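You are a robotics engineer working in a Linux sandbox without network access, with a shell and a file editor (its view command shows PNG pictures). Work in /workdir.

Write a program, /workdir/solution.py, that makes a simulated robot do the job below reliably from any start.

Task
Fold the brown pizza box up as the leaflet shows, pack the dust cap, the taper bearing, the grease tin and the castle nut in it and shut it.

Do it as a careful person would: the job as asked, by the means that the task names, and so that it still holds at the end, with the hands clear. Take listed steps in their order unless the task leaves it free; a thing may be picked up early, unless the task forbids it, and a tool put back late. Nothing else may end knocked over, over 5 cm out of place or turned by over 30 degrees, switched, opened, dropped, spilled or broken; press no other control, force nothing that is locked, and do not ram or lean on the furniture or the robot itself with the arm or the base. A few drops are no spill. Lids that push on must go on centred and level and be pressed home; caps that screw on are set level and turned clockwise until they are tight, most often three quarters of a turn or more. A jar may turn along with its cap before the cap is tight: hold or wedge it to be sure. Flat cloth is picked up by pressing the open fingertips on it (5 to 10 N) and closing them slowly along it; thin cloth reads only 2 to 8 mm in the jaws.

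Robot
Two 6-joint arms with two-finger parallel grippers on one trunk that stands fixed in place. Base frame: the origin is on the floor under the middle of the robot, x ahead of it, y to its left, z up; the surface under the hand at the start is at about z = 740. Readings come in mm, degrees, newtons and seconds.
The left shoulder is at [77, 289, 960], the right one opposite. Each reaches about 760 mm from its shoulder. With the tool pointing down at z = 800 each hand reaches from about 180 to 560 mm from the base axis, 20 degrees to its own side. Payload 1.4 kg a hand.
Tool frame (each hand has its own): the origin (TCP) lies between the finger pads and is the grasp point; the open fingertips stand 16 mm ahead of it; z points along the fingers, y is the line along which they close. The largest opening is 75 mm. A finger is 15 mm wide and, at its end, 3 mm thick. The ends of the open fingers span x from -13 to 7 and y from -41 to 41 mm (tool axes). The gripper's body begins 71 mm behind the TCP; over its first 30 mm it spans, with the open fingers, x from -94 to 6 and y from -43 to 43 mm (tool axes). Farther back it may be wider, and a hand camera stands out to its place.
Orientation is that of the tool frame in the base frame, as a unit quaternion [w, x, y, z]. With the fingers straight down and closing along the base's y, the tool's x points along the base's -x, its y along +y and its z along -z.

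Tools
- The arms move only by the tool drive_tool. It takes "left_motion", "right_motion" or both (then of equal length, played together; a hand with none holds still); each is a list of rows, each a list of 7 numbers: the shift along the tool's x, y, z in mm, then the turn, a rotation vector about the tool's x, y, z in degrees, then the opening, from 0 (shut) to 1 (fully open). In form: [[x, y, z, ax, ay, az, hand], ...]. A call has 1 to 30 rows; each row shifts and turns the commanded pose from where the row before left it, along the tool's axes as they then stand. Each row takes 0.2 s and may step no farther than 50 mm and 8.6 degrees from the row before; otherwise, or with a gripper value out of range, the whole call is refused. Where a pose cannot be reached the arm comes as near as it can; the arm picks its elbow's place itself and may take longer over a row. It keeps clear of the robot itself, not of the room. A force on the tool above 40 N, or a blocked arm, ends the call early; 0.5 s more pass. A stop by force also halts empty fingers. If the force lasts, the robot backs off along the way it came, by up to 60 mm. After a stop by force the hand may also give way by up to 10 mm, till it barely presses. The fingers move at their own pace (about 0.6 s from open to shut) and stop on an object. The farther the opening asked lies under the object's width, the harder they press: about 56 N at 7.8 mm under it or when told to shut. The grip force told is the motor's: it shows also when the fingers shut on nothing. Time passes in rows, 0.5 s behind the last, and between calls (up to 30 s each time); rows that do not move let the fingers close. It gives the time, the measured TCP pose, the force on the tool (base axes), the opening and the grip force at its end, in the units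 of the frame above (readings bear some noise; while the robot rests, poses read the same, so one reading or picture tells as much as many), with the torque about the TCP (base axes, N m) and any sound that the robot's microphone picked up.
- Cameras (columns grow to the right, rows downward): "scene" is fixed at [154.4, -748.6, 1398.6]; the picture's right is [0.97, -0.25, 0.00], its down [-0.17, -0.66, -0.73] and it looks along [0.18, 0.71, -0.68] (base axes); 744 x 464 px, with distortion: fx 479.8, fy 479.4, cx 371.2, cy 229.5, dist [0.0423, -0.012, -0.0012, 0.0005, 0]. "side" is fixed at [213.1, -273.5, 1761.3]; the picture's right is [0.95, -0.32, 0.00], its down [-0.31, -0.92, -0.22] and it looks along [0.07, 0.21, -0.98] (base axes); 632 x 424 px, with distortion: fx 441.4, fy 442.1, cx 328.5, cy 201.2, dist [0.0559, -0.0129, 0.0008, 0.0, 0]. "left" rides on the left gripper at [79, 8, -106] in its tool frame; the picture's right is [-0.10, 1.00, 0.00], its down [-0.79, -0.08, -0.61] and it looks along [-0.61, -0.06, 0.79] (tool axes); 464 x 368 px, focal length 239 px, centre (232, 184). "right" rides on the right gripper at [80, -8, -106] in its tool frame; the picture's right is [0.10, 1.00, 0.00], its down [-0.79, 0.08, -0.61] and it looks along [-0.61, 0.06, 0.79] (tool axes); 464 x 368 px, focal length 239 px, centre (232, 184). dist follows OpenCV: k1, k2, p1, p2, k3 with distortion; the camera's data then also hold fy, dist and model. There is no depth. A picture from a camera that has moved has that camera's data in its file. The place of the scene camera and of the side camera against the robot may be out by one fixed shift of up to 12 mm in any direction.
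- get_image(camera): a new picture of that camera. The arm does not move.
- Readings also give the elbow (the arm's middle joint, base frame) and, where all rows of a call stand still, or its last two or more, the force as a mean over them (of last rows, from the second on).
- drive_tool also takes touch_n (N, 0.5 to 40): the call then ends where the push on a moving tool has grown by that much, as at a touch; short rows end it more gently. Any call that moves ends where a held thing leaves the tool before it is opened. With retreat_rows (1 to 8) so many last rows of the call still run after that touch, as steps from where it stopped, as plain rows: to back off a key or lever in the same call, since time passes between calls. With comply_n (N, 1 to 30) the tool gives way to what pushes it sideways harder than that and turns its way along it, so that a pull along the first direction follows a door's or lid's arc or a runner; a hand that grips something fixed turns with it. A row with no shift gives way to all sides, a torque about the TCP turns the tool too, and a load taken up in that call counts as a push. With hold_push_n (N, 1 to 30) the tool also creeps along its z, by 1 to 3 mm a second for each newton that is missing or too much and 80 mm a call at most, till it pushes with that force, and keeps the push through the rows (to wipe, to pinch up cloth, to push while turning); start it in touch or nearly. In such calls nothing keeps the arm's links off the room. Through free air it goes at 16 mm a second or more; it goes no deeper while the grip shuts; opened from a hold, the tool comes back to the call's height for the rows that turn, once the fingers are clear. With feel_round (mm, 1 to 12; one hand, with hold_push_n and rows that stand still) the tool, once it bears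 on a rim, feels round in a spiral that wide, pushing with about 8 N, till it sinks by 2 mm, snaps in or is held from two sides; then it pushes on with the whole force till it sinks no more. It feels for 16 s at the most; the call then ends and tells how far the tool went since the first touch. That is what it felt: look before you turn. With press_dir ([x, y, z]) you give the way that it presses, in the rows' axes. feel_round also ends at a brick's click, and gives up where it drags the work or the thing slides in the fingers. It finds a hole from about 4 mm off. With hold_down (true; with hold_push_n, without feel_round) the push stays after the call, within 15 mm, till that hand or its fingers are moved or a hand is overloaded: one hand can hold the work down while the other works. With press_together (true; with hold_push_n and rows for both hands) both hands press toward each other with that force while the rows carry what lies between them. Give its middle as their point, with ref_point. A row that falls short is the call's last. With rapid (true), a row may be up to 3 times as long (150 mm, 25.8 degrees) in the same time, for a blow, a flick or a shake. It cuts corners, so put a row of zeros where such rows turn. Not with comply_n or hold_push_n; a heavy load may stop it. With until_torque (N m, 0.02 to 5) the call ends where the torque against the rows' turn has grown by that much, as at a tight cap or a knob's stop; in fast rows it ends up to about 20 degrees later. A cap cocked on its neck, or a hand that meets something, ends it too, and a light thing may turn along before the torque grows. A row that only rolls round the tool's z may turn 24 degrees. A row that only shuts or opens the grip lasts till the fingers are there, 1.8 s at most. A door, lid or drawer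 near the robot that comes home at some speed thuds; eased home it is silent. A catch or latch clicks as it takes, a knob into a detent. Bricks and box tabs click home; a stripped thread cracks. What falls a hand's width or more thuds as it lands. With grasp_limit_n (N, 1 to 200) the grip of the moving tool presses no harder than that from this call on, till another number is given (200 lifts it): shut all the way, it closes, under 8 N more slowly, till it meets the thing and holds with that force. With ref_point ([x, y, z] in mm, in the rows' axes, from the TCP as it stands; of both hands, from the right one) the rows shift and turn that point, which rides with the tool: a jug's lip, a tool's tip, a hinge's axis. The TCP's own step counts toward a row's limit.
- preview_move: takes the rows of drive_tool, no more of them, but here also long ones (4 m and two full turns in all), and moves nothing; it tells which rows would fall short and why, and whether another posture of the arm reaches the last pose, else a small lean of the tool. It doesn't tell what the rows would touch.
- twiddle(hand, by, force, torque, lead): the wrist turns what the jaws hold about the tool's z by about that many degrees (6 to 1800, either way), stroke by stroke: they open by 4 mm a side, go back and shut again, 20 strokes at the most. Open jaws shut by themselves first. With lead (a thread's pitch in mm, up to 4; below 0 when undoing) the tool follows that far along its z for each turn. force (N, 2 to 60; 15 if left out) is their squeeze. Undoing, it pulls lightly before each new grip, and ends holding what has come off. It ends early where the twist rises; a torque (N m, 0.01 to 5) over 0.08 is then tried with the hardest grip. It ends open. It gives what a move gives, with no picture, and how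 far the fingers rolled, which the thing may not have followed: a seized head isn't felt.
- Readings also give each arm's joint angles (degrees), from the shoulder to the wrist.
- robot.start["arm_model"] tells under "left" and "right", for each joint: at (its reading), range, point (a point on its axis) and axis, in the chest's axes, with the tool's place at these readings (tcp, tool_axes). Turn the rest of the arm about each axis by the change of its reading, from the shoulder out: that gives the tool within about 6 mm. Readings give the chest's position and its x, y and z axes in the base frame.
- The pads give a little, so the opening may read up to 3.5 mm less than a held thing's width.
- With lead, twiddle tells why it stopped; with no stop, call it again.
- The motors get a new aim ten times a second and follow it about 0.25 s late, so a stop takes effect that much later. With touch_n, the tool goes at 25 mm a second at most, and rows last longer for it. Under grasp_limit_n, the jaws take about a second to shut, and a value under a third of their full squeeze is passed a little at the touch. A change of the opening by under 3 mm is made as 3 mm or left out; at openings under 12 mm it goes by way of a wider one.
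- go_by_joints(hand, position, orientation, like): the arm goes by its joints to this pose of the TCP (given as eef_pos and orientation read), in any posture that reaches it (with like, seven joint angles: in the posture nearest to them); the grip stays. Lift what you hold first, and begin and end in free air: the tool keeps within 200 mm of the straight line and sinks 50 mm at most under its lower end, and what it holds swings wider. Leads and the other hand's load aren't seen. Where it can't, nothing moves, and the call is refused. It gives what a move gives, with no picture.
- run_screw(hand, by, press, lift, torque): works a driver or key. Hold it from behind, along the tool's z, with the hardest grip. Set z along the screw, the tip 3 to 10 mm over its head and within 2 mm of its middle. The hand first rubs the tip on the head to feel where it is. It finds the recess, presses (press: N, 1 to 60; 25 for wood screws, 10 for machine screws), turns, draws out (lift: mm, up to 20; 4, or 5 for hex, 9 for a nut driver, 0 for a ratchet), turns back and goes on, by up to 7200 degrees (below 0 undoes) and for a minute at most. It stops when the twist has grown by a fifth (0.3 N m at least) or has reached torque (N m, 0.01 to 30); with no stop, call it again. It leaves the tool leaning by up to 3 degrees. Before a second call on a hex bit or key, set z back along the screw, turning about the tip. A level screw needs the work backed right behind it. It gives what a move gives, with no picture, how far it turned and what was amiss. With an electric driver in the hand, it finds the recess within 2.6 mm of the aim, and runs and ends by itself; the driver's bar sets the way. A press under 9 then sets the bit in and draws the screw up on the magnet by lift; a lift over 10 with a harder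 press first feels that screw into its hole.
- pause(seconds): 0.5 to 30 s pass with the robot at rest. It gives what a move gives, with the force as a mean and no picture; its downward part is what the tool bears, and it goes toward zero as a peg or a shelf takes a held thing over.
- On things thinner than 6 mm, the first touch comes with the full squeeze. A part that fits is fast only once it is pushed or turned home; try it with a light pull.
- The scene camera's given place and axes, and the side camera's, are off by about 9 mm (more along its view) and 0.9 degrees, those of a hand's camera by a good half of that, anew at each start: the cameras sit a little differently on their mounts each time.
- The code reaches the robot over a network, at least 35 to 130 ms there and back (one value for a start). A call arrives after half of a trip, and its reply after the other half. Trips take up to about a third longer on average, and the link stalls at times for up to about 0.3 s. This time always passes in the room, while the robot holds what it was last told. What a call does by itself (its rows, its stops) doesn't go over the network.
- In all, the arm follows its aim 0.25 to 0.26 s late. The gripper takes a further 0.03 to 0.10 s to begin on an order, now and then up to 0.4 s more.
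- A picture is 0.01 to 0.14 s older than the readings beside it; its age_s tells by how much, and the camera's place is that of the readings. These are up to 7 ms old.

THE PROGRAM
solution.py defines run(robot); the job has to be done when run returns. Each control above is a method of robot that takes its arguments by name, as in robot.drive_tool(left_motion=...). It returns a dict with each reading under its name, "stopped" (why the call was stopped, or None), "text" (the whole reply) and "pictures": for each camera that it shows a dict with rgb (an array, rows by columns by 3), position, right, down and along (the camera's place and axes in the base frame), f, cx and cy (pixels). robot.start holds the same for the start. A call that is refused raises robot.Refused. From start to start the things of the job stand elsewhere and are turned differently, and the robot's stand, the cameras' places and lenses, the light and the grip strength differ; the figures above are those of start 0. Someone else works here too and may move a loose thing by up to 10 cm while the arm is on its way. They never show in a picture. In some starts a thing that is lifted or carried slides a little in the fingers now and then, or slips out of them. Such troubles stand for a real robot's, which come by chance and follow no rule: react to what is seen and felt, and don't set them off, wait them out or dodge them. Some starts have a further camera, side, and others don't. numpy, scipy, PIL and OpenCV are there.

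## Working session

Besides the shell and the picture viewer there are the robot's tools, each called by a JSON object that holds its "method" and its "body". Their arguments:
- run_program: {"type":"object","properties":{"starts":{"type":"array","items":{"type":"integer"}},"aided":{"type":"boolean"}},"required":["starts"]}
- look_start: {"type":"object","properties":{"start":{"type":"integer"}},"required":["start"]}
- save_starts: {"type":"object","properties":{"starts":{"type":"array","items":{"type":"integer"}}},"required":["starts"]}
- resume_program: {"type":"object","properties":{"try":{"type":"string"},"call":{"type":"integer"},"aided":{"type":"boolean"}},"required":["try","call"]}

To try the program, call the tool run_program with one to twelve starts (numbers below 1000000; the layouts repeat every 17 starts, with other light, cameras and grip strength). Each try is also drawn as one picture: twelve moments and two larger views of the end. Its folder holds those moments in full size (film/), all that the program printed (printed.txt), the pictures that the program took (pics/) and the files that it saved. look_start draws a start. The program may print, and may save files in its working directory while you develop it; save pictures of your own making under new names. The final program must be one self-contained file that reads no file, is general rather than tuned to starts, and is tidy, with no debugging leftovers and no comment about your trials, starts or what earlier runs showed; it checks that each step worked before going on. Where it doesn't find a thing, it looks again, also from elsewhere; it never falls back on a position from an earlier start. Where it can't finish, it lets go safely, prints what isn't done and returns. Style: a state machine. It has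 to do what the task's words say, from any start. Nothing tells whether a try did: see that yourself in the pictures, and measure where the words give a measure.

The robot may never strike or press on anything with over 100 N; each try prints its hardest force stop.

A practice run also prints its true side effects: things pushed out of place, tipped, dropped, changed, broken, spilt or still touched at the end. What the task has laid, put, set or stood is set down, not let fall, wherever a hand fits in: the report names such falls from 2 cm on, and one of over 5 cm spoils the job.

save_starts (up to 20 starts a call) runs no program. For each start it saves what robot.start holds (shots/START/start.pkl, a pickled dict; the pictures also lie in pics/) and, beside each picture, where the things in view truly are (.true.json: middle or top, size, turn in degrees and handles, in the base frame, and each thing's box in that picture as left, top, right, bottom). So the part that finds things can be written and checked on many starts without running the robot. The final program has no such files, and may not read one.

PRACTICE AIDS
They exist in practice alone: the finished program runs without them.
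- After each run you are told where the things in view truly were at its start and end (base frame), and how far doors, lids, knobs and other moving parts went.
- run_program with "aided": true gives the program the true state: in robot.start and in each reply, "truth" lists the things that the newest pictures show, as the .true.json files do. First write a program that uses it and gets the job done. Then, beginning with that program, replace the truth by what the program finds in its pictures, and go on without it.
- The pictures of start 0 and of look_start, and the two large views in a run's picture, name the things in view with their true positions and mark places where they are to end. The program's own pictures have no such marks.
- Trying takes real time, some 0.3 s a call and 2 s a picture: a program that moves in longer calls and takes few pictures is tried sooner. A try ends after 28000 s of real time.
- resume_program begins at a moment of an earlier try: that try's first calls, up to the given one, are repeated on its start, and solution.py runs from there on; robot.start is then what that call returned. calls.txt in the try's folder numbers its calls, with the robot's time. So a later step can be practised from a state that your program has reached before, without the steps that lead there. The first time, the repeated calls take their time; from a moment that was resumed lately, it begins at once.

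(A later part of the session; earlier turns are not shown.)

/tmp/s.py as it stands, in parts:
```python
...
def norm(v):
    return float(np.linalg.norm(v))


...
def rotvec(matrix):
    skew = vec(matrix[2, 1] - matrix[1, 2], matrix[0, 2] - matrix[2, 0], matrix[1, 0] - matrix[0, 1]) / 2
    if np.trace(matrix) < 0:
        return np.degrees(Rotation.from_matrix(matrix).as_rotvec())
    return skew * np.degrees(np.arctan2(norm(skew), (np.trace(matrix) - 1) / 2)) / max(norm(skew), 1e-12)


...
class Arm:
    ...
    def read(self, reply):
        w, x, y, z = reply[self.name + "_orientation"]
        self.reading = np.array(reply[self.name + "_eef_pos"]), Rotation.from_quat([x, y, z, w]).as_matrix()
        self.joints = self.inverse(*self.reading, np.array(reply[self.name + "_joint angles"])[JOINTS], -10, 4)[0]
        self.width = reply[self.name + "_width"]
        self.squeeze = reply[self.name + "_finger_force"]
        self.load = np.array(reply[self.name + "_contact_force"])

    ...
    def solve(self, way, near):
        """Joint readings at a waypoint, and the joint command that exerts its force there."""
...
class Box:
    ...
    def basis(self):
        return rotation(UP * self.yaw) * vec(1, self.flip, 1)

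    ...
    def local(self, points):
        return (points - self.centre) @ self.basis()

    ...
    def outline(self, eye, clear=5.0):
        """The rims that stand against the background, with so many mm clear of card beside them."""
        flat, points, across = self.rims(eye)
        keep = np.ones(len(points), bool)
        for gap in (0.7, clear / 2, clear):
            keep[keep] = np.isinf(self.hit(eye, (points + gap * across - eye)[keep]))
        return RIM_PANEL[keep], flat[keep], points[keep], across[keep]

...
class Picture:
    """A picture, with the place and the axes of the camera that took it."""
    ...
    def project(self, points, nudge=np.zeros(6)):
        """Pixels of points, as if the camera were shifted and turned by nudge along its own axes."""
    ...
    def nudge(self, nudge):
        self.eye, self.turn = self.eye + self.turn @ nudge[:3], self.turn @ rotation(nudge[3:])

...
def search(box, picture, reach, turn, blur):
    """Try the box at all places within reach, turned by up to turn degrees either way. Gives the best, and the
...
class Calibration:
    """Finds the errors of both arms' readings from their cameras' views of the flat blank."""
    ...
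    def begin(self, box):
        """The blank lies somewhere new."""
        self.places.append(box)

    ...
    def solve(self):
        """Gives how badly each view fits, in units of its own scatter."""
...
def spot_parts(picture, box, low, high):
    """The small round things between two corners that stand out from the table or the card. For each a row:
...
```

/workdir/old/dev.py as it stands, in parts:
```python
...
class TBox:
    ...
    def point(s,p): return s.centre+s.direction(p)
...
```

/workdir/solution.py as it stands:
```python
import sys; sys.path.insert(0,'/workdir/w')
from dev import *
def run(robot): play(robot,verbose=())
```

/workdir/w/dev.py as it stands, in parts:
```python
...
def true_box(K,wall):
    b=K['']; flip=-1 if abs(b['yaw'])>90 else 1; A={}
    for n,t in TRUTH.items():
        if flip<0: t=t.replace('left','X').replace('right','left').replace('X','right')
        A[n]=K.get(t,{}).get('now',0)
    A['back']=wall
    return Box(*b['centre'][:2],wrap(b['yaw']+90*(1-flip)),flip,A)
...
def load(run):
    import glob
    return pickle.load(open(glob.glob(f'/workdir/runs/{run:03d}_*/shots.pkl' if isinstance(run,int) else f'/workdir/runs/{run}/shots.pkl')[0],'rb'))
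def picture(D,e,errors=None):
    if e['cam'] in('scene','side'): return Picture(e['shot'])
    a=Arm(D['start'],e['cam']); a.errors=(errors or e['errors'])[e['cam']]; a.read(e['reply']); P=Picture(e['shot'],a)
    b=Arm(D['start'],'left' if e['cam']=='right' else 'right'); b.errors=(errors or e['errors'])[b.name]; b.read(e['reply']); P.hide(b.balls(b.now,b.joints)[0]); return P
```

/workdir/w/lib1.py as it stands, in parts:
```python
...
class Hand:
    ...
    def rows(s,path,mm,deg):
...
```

View /workdir/runs/068_start3/film.png

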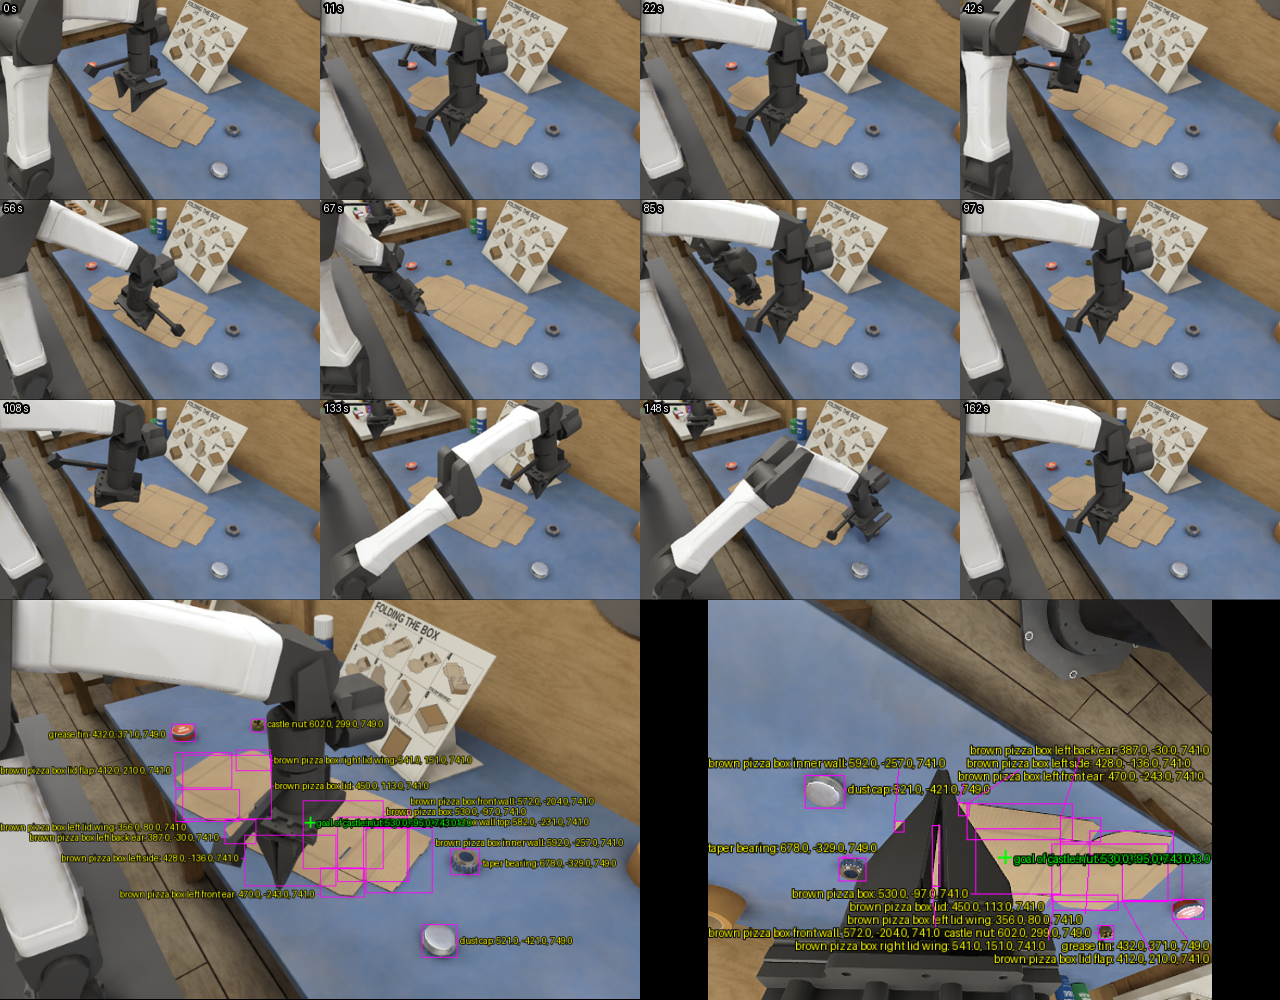

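```bash
cd /workdir; ls -l --time-style=full-iso runs/068_start*/calls.txt runs/068_start*/solution.py runs/068_start*/shots.pkl| awk '{print $7,$9}'; sed -n '69,93p' runs/068_start3/calls.txt | tr '\n' ';'; cat > /tmp/a.py <<'E'
import sys; sys.path.insert(0,'/workdir/w')
from dev import *
D=load('068_start3'); ims=[]
for e in D['shots']:
    if e['n']>69:
        r=e['reply']; print(e['n'],e['tag'],np.round(r['right_eef_pos']),np.round(r['right_joint angles']),np.round(r['right_contact_force']))
        ims.append(e['shot']['rgb'][...,::-1])
cv2.imwrite('/workdir/w/o.png',np.hstack(ims[:3]))
print(np.array(D['start']['arm_model']['right']['range']))
E
python3 /tmp/a.py
```

```text
00:00:00.000000000 runs/068_start2/calls.txt
03:34:31.242575582 runs/068_start2/shots.pkl
03:31:18.088882412 runs/068_start2/solution.py
00:00:00.000000000 runs/068_start3/calls.txt
03:33:29.150572963 runs/068_start3/shots.pkl
03:31:16.430873796 runs/068_start3/solution.py
00:00:00.000000000 runs/068_start7/calls.txt
04:00:39.902641745 runs/068_start7/shots.pkl
03:31:15.750452189 runs/068_start7/solution.py
00:00:00.000000000 runs/068_start9/calls.txt
04:01:44.302644461 runs/068_start9/shots.pkl
03:31:17.325200416 runs/068_start9/solution.py
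69 119.1 s drive_tool;70 125.6 s drive_tool;71 125.7 s get_image;72 127.3 s drive_tool;73 127.4 s get_image;74 130.1 s drive_tool;75 131.5 s drive_tool;76 133.0 s drive_tool;77 133.1 s get_image;78 136.7 s drive_tool;79 138.1 s drive_tool;80 139.9 s drive_tool;81 140.0 s get_image;82 141.5 s drive_tool;83 141.6 s get_image;84 146.5 s drive_tool;85 147.5 s drive_tool;86 148.6 s drive_tool;87 149.6 s drive_tool;88 150.4 s drive_tool;89 151.2 s drive_tool;90 152.1 s drive_tool;91 155.9 s drive_tool;92 159.3 s drive_tool;93 162.4 s drive_tool;71 part [ 588. -319.  959.] [-2. 56.  0. 26. 74. 90. -1.] [-8.  1. -2.]
73 part [ 590. -318.  984.] [-2. 53.  0. 28. 73. 90. -1.] [8. 0. 2.]
77 part [ 588. -318.  960.] [-2. 58.  0. 23. 76. 90. -1.] [-6.  0. -2.]
81 part [ 544. -317.  988.] [-2. 34.  0. 60. 59. 90. -1.] [ 8. -0.  2.]
83 part [ 513. -315.  956.] [-2. 30.  0. 72. 56. 90. -1.] [8. 1. 1.]
[[-148.  173.]
 [ -88.  118.]
 [   0.    0.]
 [   2.  175.]
 [ -88.   88.]
 [   2.  178.]
 [-118.  118.]]
```

```bash
cd /workdir; cat > /tmp/a.py <<'E'
import sys; sys.path.insert(0,'/workdir/w')
from dev import *
D=load('068_start3'); ims=[]
for e in D['shots']:
    if e['n'] in (71,77,81,83):
        P=picture(D,e); im=e['shot']['rgb'][...,::-1].copy(); box=Box(*e['box'])
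        sp=spot_parts(P,box,(500,-500),(800,-150)); print(e['n'],np.round(sp,2).tolist(), e['K']['taper bearing']['centre'])
        for s in sp: cv2.circle(im,tuple(P.project(vec(s[0],s[1],750)).astype(int).tolist()),3,(0,0,255),-1)
        for p in P.project(box.outline(P.eye)[2]): cv2.circle(im,tuple(p.astype(int).tolist()),1,(0,255,0),-1)
        ims.append(im[:260,30:434])
cv2.imwrite('/workdir/w/o.png',np.vstack([np.hstack(ims[:2]),np.hstack(ims[2:])]))
E
python3 /tmp/a.py
```

```text
71 [[735.03, -329.32, 0.17, 0.21, -0.06, 0.11], [690.5, -226.81, 0.2, 1.01, 0.16, 0.01], [592.17, -289.2, 0.34, 0.76, 0.08, 0.02]] [678.0, -329.0, 749.0]
77 [[688.24, -327.75, 0.3, 0.18, -0.07, 0.11], [697.54, -170.01, 0.17, 0.88, 0.12, 0.02], [667.49, -229.13, 0.24, 0.82, 0.11, 0.01]] [678.0, -329.0, 749.0]
81 [[590.68, -322.51, 0.4, 0.12, -0.08, 0.1]] [678.0, -329.0, 749.0]
83 [[609.73, -321.97, 0.31, 0.17, -0.07, 0.1]] [678.0, -329.0, 749.0]
```

View /workdir/w/o.png

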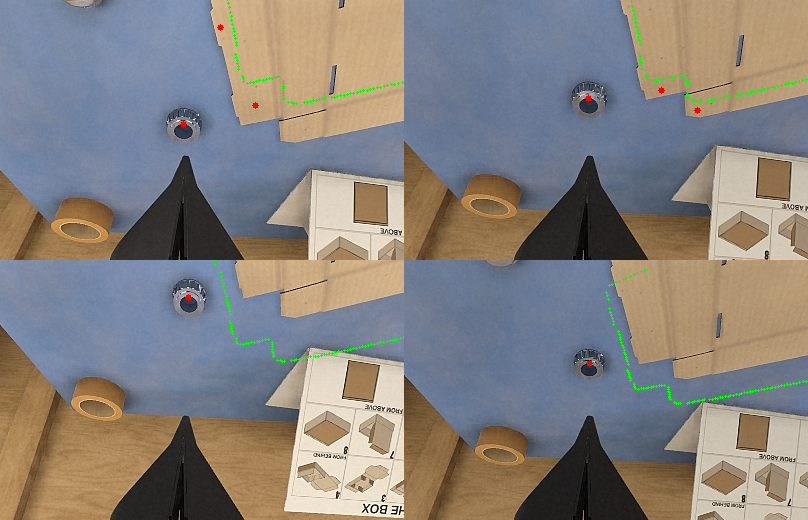

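```bash
cd /workdir; cat > /tmp/a.py <<'E'
import sys; sys.path.insert(0,'/workdir/w')
from dev import *
for run in ('068_start3','068_start2','068_start7','068_start9'):
  D=load(run); out=[]
  for e in D['shots']:
    if e['cam'] in('left','right'):
        a=Arm(D['start'],e['cam']); a.read(e['reply']); tcp,turn=a.reading
        eye=tcp+turn@(a.mount[0]+TIP); d=np.array(e['shot']['position'])-eye
        j=np.array(e['reply'][e['cam']+'_joint angles'])[JOINTS]
        if norm(d)>1 or (run[-1]=='3' and e['n']>69): out.append((e['n'],d.round(1).tolist(),j.round().tolist(),(a.joints-j).round().tolist()))
  print(run,len(D['shots']),len(out),*out[:8],sep='\n')
print({k:v for k,v in e['shot'].items() if k!='rgb'})
D=load('068_start3'); print(D['shots'][-1]['errors']['right'])
E
python3 /tmp/a.py
```

```text
068_start3
37
16
(6, [0.9, -0.4, 0.1], [35.0, 19.0, 98.0, 39.0, 109.0, 73.0], [-0.0, -0.0, 0.0, -0.0, -0.0, 0.0])
(14, [-0.3, 0.5, -1.0], [38.0, 4.0, 114.0, 51.0, 129.0, 19.0], [0.0, -0.0, -0.0, 0.0, -0.0, 0.0])
(16, [-0.9, 0.5, -0.7], [49.0, 36.0, 67.0, 53.0, 109.0, 7.0], [-0.0, -0.0, 0.0, 0.0, -0.0, 0.0])
(18, [-0.5, 2.0, -0.8], [30.0, -18.0, 136.0, 35.0, 72.0, -66.0], [-0.0, 0.0, 0.0, 0.0, -0.0, 0.0])
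(20, [-0.8, 2.0, -0.2], [28.0, 23.0, 94.0, 60.0, 65.0, -70.0], [0.0, 0.0, -0.0, 0.0, -0.0, -0.0])
(33, [0.8, -1.5, -0.7], [5.0, 5.0, 123.0, 44.0, 67.0, -97.0], [0.0, -0.0, 0.0, -0.0, 0.0, -0.0])
(35, [0.7, -1.0, 0.5], [32.0, 1.0, 124.0, 44.0, 121.0, -61.0], [0.0, 0.0, 0.0, -0.0, 0.0, 0.0])
(37, [0.7, -0.7, 0.1], [28.0, -16.0, 133.0, 40.0, 81.0, -79.0], [-0.0, -0.0, -0.0, 0.0, -0.0, -0.0])
068_start2
66
31
(6, [0.3, -1.0, -0.5], [46.0, 7.0, 117.0, 46.0, 98.0, 73.0], [0.0, -0.0, 0.0, -0.0, -0.0, 0.0])
(12, [0.8, 0.7, 0.1], [23.0, 34.0, 91.0, 64.0, 87.0, -33.0], [-0.0, 0.0, 0.0, -0.0, -0.0, -0.0])
(14, [1.1, 0.8, -0.9], [23.0, -7.0, 125.0, 32.0, 82.0, -43.0], [0.0, 0.0, -0.0, 0.0, 0.0, 0.0])
(16, [1.7, 0.2, -0.7], [34.0, 13.0, 98.0, 70.0, 58.0, -62.0], [-0.0, 0.0, -0.0, 0.0, -0.0, -0.0])
(18, [2.4, 0.2, -0.6], [31.0, -21.0, 133.0, 46.0, 78.0, -71.0], [0.0, -0.0, 0.0, -0.0, 0.0, 0.0])
(20, [2.5, 0.2, -0.9], [28.0, 20.0, 93.0, 70.0, 71.0, -74.0], [0.0, 0.0, -0.0, 0.0, 0.0, 0.0])
(29, [-0.9, -0.0, -0.4], [30.0, -3.0, 139.0, 4.0, 81.0, -76.0], [-0.0, 0.0, -0.0, 0.0, -0.0, -0.0])
(33, [-1.2, -0.2, -0.2], [38.0, 50.0, 52.0, 76.0, 68.0, -57.0], [-0.0, 0.0, -0.0, -0.0, -0.0, -0.0])
068_start7
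136
61
(18, [1.2, -0.4, -0.5], [-1.0, -0.0, 140.0, 17.0, 58.0, -93.0], [-0.0, 0.0, -0.0, 0.0, 0.0, -0.0])
(20, [1.3, -0.1, 0.3], [49.0, 3.0, 130.0, 38.0, 122.0, -49.0], [0.0, 0.0, -0.0, 0.0, 0.0, -0.0])
(35, [-1.2, 0.1, 0.4], [37.0, 25.0, 96.0, 55.0, 58.0, -66.0], [-0.0, -0.0, 0.0, -0.0, 0.0, 0.0])
(37, [-1.1, -0.2, 0.2], [3.0, 7.0, 122.0, 54.0, 66.0, -95.0], [-0.0, -0.0, 0.0, -0.0, 0.0, 0.0])
(39, [-1.3, 0.5, 0.4], [25.0, -14.0, 133.0, 48.0, 80.0, -78.0], [-0.0, 0.0, 0.0, 0.0, -0.0, 0.0])
(41, [-1.4, 0.3, -0.2], [52.0, 4.0, 135.0, 26.0, 106.0, -42.0], [-0.0, 0.0, -0.0, 0.0, 0.0, -0.0])
(46, [1.4, -0.3, -0.7], [31.0, 28.0, 103.0, 51.0, 50.0, -58.0], [-0.0, -0.0, 0.0, -0.0, 0.0, -0.0])
(128, [0.9, 0.4, -0.5], [34.0, 22.0, 84.0, 64.0, 82.0, -24.0], [-0.0, 0.0, -0.0, 0.0, -0.0, -0.0])
068_start9
155
58
(6, [-0.7, -0.4, 0.9], [-9.0, -7.0, 126.0, 30.0, 66.0, -2.0], [-0.0, 0.0, -0.0, -0.0, -0.0, -0.0])
(18, [-1.8, -0.6, -0.2], [-1.0, -1.0, 140.0, 14.0, 59.0, -98.0], [-0.0, 0.0, -0.0, -0.0, -0.0, -0.0])
(20, [-1.2, -0.4, -0.4], [48.0, 2.0, 130.0, 35.0, 123.0, -54.0], [-0.0, -0.0, 0.0, -0.0, 0.0, -0.0])
(33, [1.1, 0.2, 0.4], [30.0, -3.0, 137.0, 5.0, 82.0, -73.0], [0.0, 0.0, -0.0, 0.0, 0.0, 0.0])
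(35, [1.1, 0.3, -0.0], [40.0, 54.0, 47.0, 70.0, 64.0, -53.0], [0.0, 0.0, 0.0, -0.0, 0.0, 0.0])
(39, [0.8, 0.2, 0.7], [40.0, -6.0, 119.0, 43.0, 90.0, -49.0], [0.0, -0.0, 0.0, -0.0, -0.0, 0.0])
(46, [-0.4, -1.3, -0.2], [42.0, 30.0, 78.0, 71.0, 121.0, -2.0], [-0.0, -0.0, 0.0, -0.0, -0.0, -0.0])
(114, [-1.4, -0.6, 0.1], [-2.0, 0.0, 114.0, 67.0, 78.0, -96.0], [-0.0, 0.0, 0.0, -0.0, -0.0, 0.0])
{'position': array([ 440.6, -172.2, 1013.2]), 'right': array([-1. , -0.2, -0. ]), 'down': array([-0.2,  0.5,  0.8]), 'along': array([-0.2,  0.8, -0.6]), 'f': 238.9, 'cx': 232.0, 'cy': 184.0, 'age_s': 0.112}
[-0.   0.1  0.9  2.7 -0.1  1.4  3.4  2.3 -4.1 -0.7 -0.8 -0.  -0.7  8.7 -1.  -0.7  0.1 -0.1]
```

```bash
cd /workdir; cat > /tmp/a.py <<'E'
import sys; sys.path.insert(0,'/workdir/w')
from dev import *
for run in ('068_start3','068_start2','068_start7','068_start9'):
  D=load(run); out=[]
  for e in D['shots']:
    if e['cam'] in('left','right'):
        a=Arm(D['start'],e['cam']); a.read(e['reply']); tcp,turn=a.reading
        eye=tcp+turn@(a.mount[0]+TIP); d=np.array(e['shot']['position'])-eye
        j=np.array(e['reply'][e['cam']+'_joint angles'])[JOINTS]
        if norm(d)>2.7 or (run[-1]=='3' and e['n']>69): out.append((e['n'],d.round(1).tolist(),j.round().tolist(),round(e['shot']['age_s'],2)))
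  print(run,len(D['shots']),len(out),*out[:8],sep='\n')
E
python3 /tmp/a.py
```

```text
068_start3
37
5
(71, [0.4, -0.4, -0.6], [-2.0, 56.0, 26.0, 74.0, 90.0, -1.0], 0.02)
(73, [0.3, -0.2, 1.8], [-2.0, 53.0, 28.0, 73.0, 90.0, -1.0], 0.01)
(77, [-0.3, -0.7, 0.3], [-2.0, 58.0, 23.0, 76.0, 90.0, -1.0], 0.02)
(81, [-0.4, -0.3, -0.6], [-2.0, 34.0, 60.0, 59.0, 90.0, -1.0], 0.02)
(83, [-0.4, -0.2, -0.1], [-2.0, 30.0, 72.0, 56.0, 90.0, -1.0], 0.01)
068_start2
66
0
068_start7
136
0
068_start9
155
0
```

```bash
cd /workdir; cat > /tmp/a.py <<'E'
import sys; sys.path.insert(0,'/workdir/w')
from dev import *
D=load('068_start3')
for e in D['shots']:
    if e['cam']=='right':
        P=picture(D,e); box=Box(*e['box']); j=np.array(e['reply']['right_joint angles'])[JOINTS]
        raw=Picture(e['shot'])
        b=np.array(e['K']['taper bearing']['centre'])
        f,sc=search(box,P,120,6,10)
        _,nud,_,share,cnt=fit(f,[P],{},(30,5),(20,12,6,3,2)); e0,t0=P.eye,P.turn; P.nudge(nud[0])
        eye=box.point(f.local(P.eye)); turn=box.basis()@f.basis().T@P.turn
        print(e['n'],j.round(),'sum',j[1:4].sum().round(),'eye',e0.round(),'true-pred',(eye-e0).round(),rotvec(turn@t0.T).round(1),'pred-raw',(e0-raw.eye).round(),rotvec(t0@raw.turn.T).round(1),round(share,2),cnt)
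E
python3 /tmp/a.py
```

```text
23 [ 27.   0. 122.  47.  92.  54.] sum 170.0 eye [ 204. -123.  995.] true-pred [ 5. 12. -2.] [-1.4  2.3 -1.1] pred-raw [-0.  0. -0.] [ 0.1  0.1 -0.1] 0.99 130
25 [ 38.  23. 110.  26.  62.  74.] sum 160.0 eye [241.  13. 994.] true-pred [3. 1. 0.] [-0.8 -0.3 -0.5] pred-raw [ 3.  7. -3.] [-2.   2.9 -1.2] 0.99 148
27 [ 50.  22. 108.  36. 108.  45.] sum 167.0 eye [202. -35. 917.] true-pred [-2. -1. -3.] [0.2 0.  0.1] pred-raw [ 1.  3. -2.] [-2.5  1.7 -1. ] 0.98 253
29 [22. 35. 90. 37. 71.  6.] sum 162.0 eye [ 348. -147.  925.] true-pred [-2.  5.  6.] [-0.4  0.7  0.2] pred-raw [-6.  4. -1.] [-1.   3.  -1.2] 0.97 181
31 [50. 19. 95. 44. 93. 15.] sum 158.0 eye [221. -58. 993.] true-pred [-1.  0.  2.] [-0.1  0.1  0.2] pred-raw [-10.   5.  -3.] [-2.6  2.5 -1.2] 0.99 202
33 [  5.   5. 123.  44.  67. -97.] sum 172.0 eye [ 366. -362.  945.] true-pred [2. 0. 3.] [0.1 0.5 0.1] pred-raw [-22.   0.  -5.] [-1.4  4.1 -1.1] 0.99 131
35 [ 32.   1. 124.  44. 121. -61.] sum 170.0 eye [ 300. -288. 1049.] true-pred [ 0. -0. -3.] [ 0.5 -0.4  0. ] pred-raw [-14.   1.  -6.] [-2.2  2.7 -1.6] 0.99 130
37 [ 28. -16. 133.  40.  81. -79.] sum 157.0 eye [ 306. -293. 1001.] true-pred [-0.  0.  3.] [-0.3 -0.  -0.1] pred-raw [-18.  -4. -10.] [-2.1  3.7 -1.1] 0.98 162
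39 [ 52.  44.  67.  56. 121. -40.] sum 166.0 eye [ 368.  -62. 1012.] true-pred [ 4. -0.  2.] [-0.1  0.3 -0.1] pred-raw [-13.  -0.  -9.] [-2.8  2.2 -1.3] 0.99 133
41 [ 55.   4. 134.  18. 108. -44.] sum 156.0 eye [ 255. -193.  943.] true-pred [-1. -1.  5.] [-0.3  0.2  0.1] pred-raw [-14.  -5.  -9.] [-3.   2.4 -1.3] 0.99 126
60 [  5.  -5. 110.  77.  74.  36.] sum 182.0 eye [ 196. -194. 1110.] true-pred [ 1. -2.  0.] [ 0.1 -0.1  0.1] pred-raw [ 2. 13.  2.] [-0.5  3.  -1.6] 0.98 216
62 [ 2. 26. 68. 73. 74. 37.] sum 166.0 eye [ 366. -194. 1112.] true-pred [-2. -0. -2.] [ 0.1 -0.   0.2] pred-raw [ 1. 13.  4.] [ 0.2  3.  -1.4] 0.98 160
64 [-17.  27.  68.  71.  56.  20.] sum 166.0 eye [ 365. -315. 1116.] true-pred [-2.  1. -2.] [ 0.1  0.2 -0.2] pred-raw [-0. 13. 10.] [ 1.7  3.1 -1.1] 0.99 141
66 [-15.  22.  67.  69.  80.  22.] sum 158.0 eye [ 364. -314. 1112.] true-pred [-4.  0. -6.] [ 0.2 -0.1 -0.2] pred-raw [-1. 16.  5.] [ 1.5  2.5 -1.1] 1.0 88
68 [ -4.  -6. 102.  77.  89.  -5.] sum 172.0 eye [ 192. -309. 1110.] true-pred [ 1. -3.  4.] [0.2 0.4 0.1] pred-raw [-7. 18.  2.] [ 0.5  3.  -1.4] 0.97 200
71 [-2. 56. 26. 74. 90. -1.] sum 157.0 eye [ 467. -310. 1028.] true-pred [-18.  -1. -25.] [ 0.7  4.1 -0.2] pred-raw [-7. 16.  3.] [ 0.7  2.7 -1.1] 1.0 95
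73 [-2. 53. 28. 73. 90. -1.] sum 154.0 eye [ 465. -308. 1045.] true-pred [-10.   2.  -4.] [ 0.  -1.  -0.5] pred-raw [-7. 16. -0.] [ 0.8  3.3 -1. ] 0.99 75
77 [-2. 58. 23. 76. 90. -1.] sum 157.0 eye [ 468. -308. 1030.] true-pred [-14.  -1. -13.] [ 0.6  0.4 -0.1] pred-raw [-6. 16.  2.] [ 0.7  3.  -1.1] 1.0 88
81 [-2. 34. 60. 59. 90. -1.] sum 153.0 eye [ 417. -307. 1048.] true-pred [20. -7. 19.] [ 0.9 -5.   0.5] pred-raw [-7. 16.  1.] [ 0.8  2.8 -1.1] 1.0 73
83 [-2. 30. 72. 56. 90. -1.] sum 158.0 eye [ 393. -305. 1027.] true-pred [11.  0. 12.] [ 0.  -3.5 -0.3] pred-raw [-7. 16.  1.] [ 0.7  2.9 -1.1] 1.0 102
```

```bash
cd /workdir; cat > /tmp/a.py <<'E'
import sys; sys.path.insert(0,'/workdir/w')
from dev import *
D=load('068_start2')
arms={n:Arm(D['start'],n) for n in('left','right')}
S=[e for e in D['shots'] if e['tag']=='cal' and e['cam'] in arms]
C=Calibration(list(arms.values())); C.begin(Box(*S[0]['box'])); print(S[0]['box'][:4]); ok=[]
for e in S[:20]:
    a=arms[e['cam']]; a.read(e['reply']); r=C.add(a,Picture(e['shot'],a)); ok.append(r)
res=iter(C.solve())
for e,r in zip(S,ok): print(e['n'],e['cam'][0],np.array(e['reply'][e['cam']+'_joint angles'])[JOINTS].round(),np.round(e['reply'][e['cam']+'_contact_force']),r and round(next(res),1))
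print(*[a.errors for a in arms.values()],sep='\n'); print(C.places[0].centre,C.places[0].yaw)
ims=[]
for e in S[:20]:
    P=picture(D,e,{n:a.errors for n,a in arms.items()}); im=e['shot']['rgb'][...,::-1].copy()
    for p in P.project(C.places[0].outline(P.eye)[2]): cv2.circle(im,tuple(p.astype(int).tolist()),2,(0,255,0),-1)
    ims.append(cv2.resize(im,None,fx=.55,fy=.55,interpolation=cv2.INTER_AREA))
cv2.imwrite('/workdir/w/o.png',np.vstack([np.hstack(ims[i:i+5]) for i in range(0,20,5)]))
E
OMP_NUM_THREADS=1 python3 /tmp/a.py
```

```text
(np.float64(290.0), np.float64(180.0), np.float64(10.0), -1)
6 l [ 46.   7. 117.  46.  98.  73.] [-3.  4. -1.] False
8 l [-13.  -3. 124.  45.  57. -16.] [ 0. -1. -0.] 2.1
10 l [ 39.   9. 104.  56. 108.  28.] [-4.  4. -2.] False
12 l [ 23.  34.  91.  64.  87. -33.] [-5.  2. -1.] False
14 l [ 23.  -7. 125.  32.  82. -43.] [ 4. -1.  1.] 2.1
16 l [ 34.  13.  98.  70.  58. -62.] [-5.  2. -1.] 2.4
18 l [ 31. -21. 133.  46.  78. -71.] [ 2. -2.  2.] False
20 l [ 28.  20.  93.  70.  71. -74.] [-5.  2. -2.] False
23 r [29. 44. 76. 55. 54. 17.] [-2. -1.  0.] False
25 r [ 27.  25.  90.  64.  71. -16.] [-6. -2. -1.] False
27 r [  4.  -2. 134.  48.  68. -50.] [2. 1. 1.] False
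29 r [ 30.  -3. 139.   4.  81. -76.] [-3. -2.  0.] False
31 r [ 49.  -5. 117.  42.  83. -26.] [-1. -1. -3.] 1.2
33 r [ 38.  50.  52.  76.  68. -57.] [0. 1. 1.] 0.4
35 r [ 62.   0. 131.  15. 107. -47.] [3. 4. 0.] 0.7
37 r [ 29.  -8. 124.  41.  88. -59.] [-4. -2. -1.] 1.0
39 r [  2.  -7. 136.  37.  83. -71.] [0. 0. 2.] False
41 r [ 36. -22. 147.  25. 106. -62.] [1. 1. 0.] False
44 l [ 29.  13. 111.  40.  74. -18.] [-1.  1.  1.] False
46 l [ 57.  -3. 126.  51. 117. -40.] [ 1. -2.  1.] False
[  0.8   2.2   1.9  -8.7  -4.6   1.1   7.3 -52.4  -9.4  -1.4   1.9  -0.8   4.3  -5.8   2.1  -1.    1.3   0.1]
[ 1.3  1.7 -0.2  2.2  1.7 -2.3 -7.3 52.4 -1.8  0.7 -1.   1.3 -6.8 -6.1  7.7  0.5  0.9  0. ]
[282.1  84.2 740. ] 8.635522306853064
```

View /workdir/w/o.png

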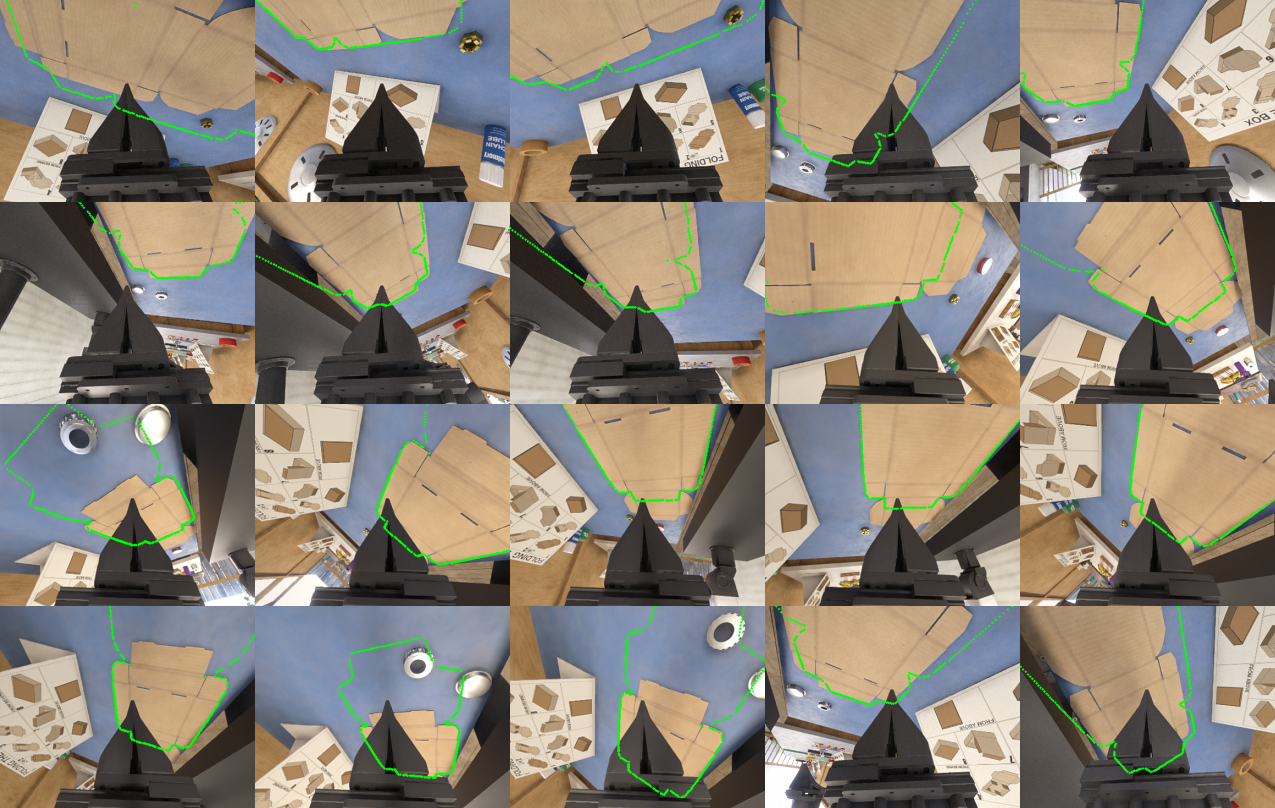

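```bash
cd /workdir; cat > /tmp/a.py <<'E'
import sys; sys.path.insert(0,'/workdir/w')
from dev import *
for run in ('068_start2','068_start3','068_start7','068_start9'):
  D=load(run); print(run); ims=[]
  S=[e for e in D['shots'] if e['n']<5 or e['tag']=='survey' ][:9]
  P=[('start '+c,Picture(D['start']['pictures'][c])) for c in D['start']['pictures']]+[(e['cam']+str(e['n']),Picture(e['shot'],None) if e['cam'] in('scene','side') else picture(D,e,{'left':np.zeros(18),'right':np.zeros(18)})) for e in S]
  for n,p in P:
    r=[search(Box(410,0,0,f),p,240,90,20) for f in(1,-1)]; print('  ',n,*[(b.centre[:2].round().tolist(),round(b.yaw),round(float(s),2)) for b,s in r])
  if run[-1]=='2': cv2.imwrite('/workdir/w/o.png',S[0]['shot']['rgb'][...,::-1])
E
OMP_NUM_THREADS=1 python3 /tmp/a.py
```

```text
068_start2
   start scene ([310.0, 0.0], 5, 0.59) ([290.0, 140.0], 5, 0.46)
   start right ([330.0, 40.0], 5, 0.39) ([310.0, 180.0], 5, 0.4)
   start left ([290.0, 20.0], 5, 0.34) ([270.0, 160.0], 10, 0.26)
   start side ([310.0, 40.0], 5, 0.64) ([290.0, 180.0], 10, 0.64)
   scene3 ([310.0, 0.0], 5, 0.6) ([290.0, 140.0], 10, 0.49)
   side4 ([310.0, 40.0], 5, 0.59) ([290.0, 180.0], 10, 0.62)
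068_start3
   start scene ([550.0, -100.0], 20, 0.76) ([510.0, 40.0], 20, 0.67)
   start right ([550.0, -100.0], 25, 0.7) ([490.0, 40.0], 20, 0.54)
   start left ([590.0, -100.0], 25, 0.36) ([530.0, 40.0], 35, 0.29)
   start side ([530.0, -80.0], 20, 0.79) ([490.0, 60.0], 25, 0.6)
   scene3 ([550.0, -100.0], 20, 0.73) ([510.0, 40.0], 20, 0.67)
   side4 ([530.0, -100.0], 20, 0.93) ([490.0, 40.0], 20, 0.67)
   left49 ([570.0, -100.0], 25, 0.51) ([550.0, -60.0], 35, 0.39)
   left51 ([570.0, -100.0], 25, 0.42) ([510.0, 20.0], 30, 0.38)
   left53 ([570.0, -120.0], 25, 0.36) ([510.0, 20.0], 30, 0.33)
   left55 ([510.0, 80.0], 30, 0.04) ([410.0, 220.0], 25, 0.04)
   left57 ([590.0, -100.0], 30, 0.61) ([530.0, 20.0], 30, 0.52)
   right60 ([530.0, -80.0], 20, 0.54) ([490.0, 40.0], 25, 0.44)
   right62 ([550.0, -100.0], 20, 0.46) ([490.0, 20.0], 20, 0.36)
068_start7
   start scene ([430.0, -40.0], 0, 0.99) ([450.0, 120.0], 0, 0.79)
   start right ([410.0, -80.0], 0, 0.39) ([370.0, 80.0], 5, 0.36)
   start left ([410.0, -40.0], 0, 0.71) ([410.0, 120.0], 0, 0.55)
   start side ([450.0, -60.0], 0, 0.68) ([450.0, 80.0], 0, 0.54)
   scene3 ([430.0, -40.0], 0, 0.99) ([450.0, 120.0], 0, 0.79)
   side4 ([450.0, -60.0], 0, 0.99) ([450.0, 80.0], 0, 0.84)
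   left49 ([430.0, -60.0], 5, 0.31) ([430.0, -60.0], 5, 0.26)
   left51 ([430.0, -80.0], 0, 0.43) ([410.0, 80.0], 5, 0.34)
   left53 ([430.0, -60.0], 0, 0.3) ([430.0, 80.0], 5, 0.3)
   left55 ([250.0, 20.0], -55, 0.12) ([370.0, 120.0], -55, 0.11)
   left57 ([410.0, -60.0], 0, 0.42) ([430.0, 100.0], 0, 0.3)
   right60 ([410.0, -220.0], 5, 0.21) ([430.0, 120.0], -15, 0.17)
   right62 ([390.0, -60.0], 0, 0.35) ([390.0, 100.0], 0, 0.33)
068_start9
   start scene ([370.0, 20.0], 10, 0.65) ([330.0, 160.0], 10, 0.84)
   start right ([390.0, 20.0], 5, 0.59) ([370.0, 160.0], 5, 0.65)
   start left ([350.0, 20.0], 5, 0.36) ([330.0, 180.0], 10, 0.45)
   start side ([370.0, 20.0], 10, 0.68) ([350.0, 160.0], 10, 0.83)
   scene3 ([370.0, 20.0], 10, 0.37) ([330.0, 180.0], 10, 0.45)
   side4 ([370.0, 20.0], 10, 0.86) ([350.0, 160.0], 10, 0.98)
   left49 ([350.0, 20.0], 10, 0.51) ([330.0, 160.0], 10, 0.65)
   left51 ([350.0, 20.0], 5, 0.24) ([330.0, 180.0], 5, 0.28)
   left53 ([350.0, 180.0], 15, 0.14) ([350.0, 180.0], 15, 0.17)
   left55 ([270.0, 180.0], -20, 0.08) ([590.0, -40.0], -50, 0.02)
   left57 ([330.0, 20.0], 5, 0.43) ([330.0, 160.0], 10, 0.46)
   right60 ([390.0, 20.0], 5, 0.37) ([370.0, 160.0], 5, 0.39)
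   right62 ([190.0, -80.0], -80, 0.2) ([390.0, 180.0], 5, 0.21)
```

View /workdir/w/o.png

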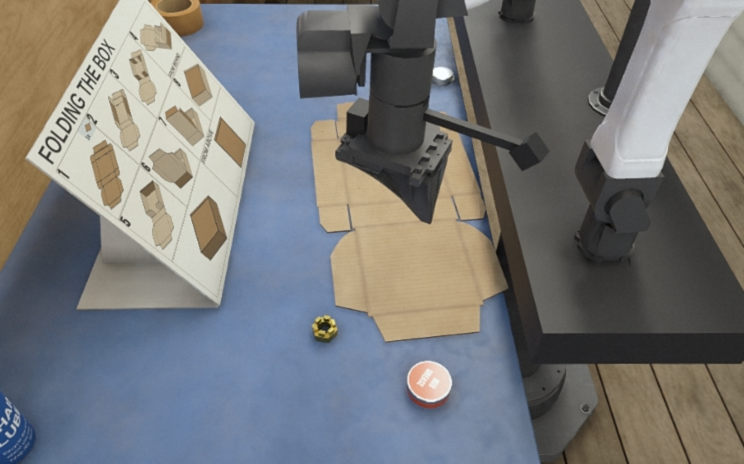

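```bash
cd /workdir; cat > /tmp/m.py <<'E'
import sys; sys.path.insert(0,'/workdir/w')
from dev import *
D=load(sys.argv[1] if '_' in sys.argv[1] else int(sys.argv[1])); rows=[]
for L in D['looks']:
    if str(L['n']) not in sys.argv[2:]: continue
    S=[e for e in D['shots'] if e['n']<=L['n']][-L['count']:]; ims=[]
    for e in S: ims.append(cv2.resize(e['shot']['rgb'][:250,40:424,::-1],None,fx=.8,fy=.8,interpolation=cv2.INTER_AREA))
    rows.append(np.hstack((ims+[ims[0]*0]*4)[:4])); print(L['n'],np.round(L['result'][:3]),true_box(L['K'],L['wall']).centre if '' in L['K'] else '')
cv2.imwrite('/workdir/w/o.png',np.vstack(rows))
E
python3 /tmp/m.py 068_start7 465 590 606 621; python3 - <<'E'
import sys; sys.path.insert(0,'/workdir/w')
from dev import *
for run in('068_start7','068_start9',67):
  D=load(run)
  for L in D['looks']:
    K=L['K']
    if L['state'] in('back_wall','shutting'): print(run,L['n'],{k:(K[k].get('now'),K[k].get('range'),) for k in('back wall','lid','lid flap') if k in K})
print(K['lid'])
E
```

```text
465 [398. -59.  23.] [376. -61. 740.]
590 [392. -59.  -2.] [371. -60. 740.]
606 [388. -83.  -1.] [368. -85. 740.]
621 [ 386. -101.   -1.] [ 365. -103.  740.]
068_start7 445 {'back wall': (-0.0, None), 'lid': (0.0, None), 'lid flap': (0.0, None)}
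068_start7 465 {'back wall': (-0.0, None), 'lid': (33.3, None), 'lid flap': (1.4, None)}
068_start7 590 {'back wall': (1.7, None), 'lid': (22.8, None), 'lid flap': (66.0, None)}
068_start7 606 {'back wall': (1.7, None), 'lid': (29.6, None), 'lid flap': (66.1, None)}
068_start7 621 {'back wall': (1.7, None), 'lid': (30.5, None), 'lid flap': (66.0, None)}
068_start9 499 {'back wall': (-0.0, None), 'lid': (0.0, None), 'lid flap': (0.0, None)}
068_start9 519 {'back wall': (-0.0, None), 'lid': (12.8, None), 'lid flap': (1.4, None)}
068_start9 645 {'back wall': (9.0, None), 'lid': (12.3, None), 'lid flap': (62.9, None)}
068_start9 669 {'back wall': (87.3, None), 'lid': (90.2, None), 'lid flap': (89.0, None)}
068_start9 683 {'back wall': (87.5, None), 'lid': (91.9, None), 'lid flap': (87.7, None)}
67 406 {'back wall': (-0.1, None), 'lid': (0.1, None), 'lid flap': (0.0, None)}
67 426 {'back wall': (-0.0, None), 'lid': (14.4, None), 'lid flap': (1.4, None)}
67 539 {'back wall': (8.5, None), 'lid': (13.3, None), 'lid flap': (63.1, None)}
67 563 {'back wall': (87.3, None), 'lid': (90.2, None), 'lid flap': (89.0, None)}
67 577 {'back wall': (87.3, None), 'lid': (94.6, None), 'lid flap': (85.2, None)}
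{'name': 'brown pizza box lid', 'centre': [371.0, -60.0, 789.0], 'moves': 'turns', 'axis': [1.0, -0.04, 0.0], 'pivot': [375.0, 24.0, 792.0], 'now': 94.6, 'shut_open': [90.0, 0.0]}
```

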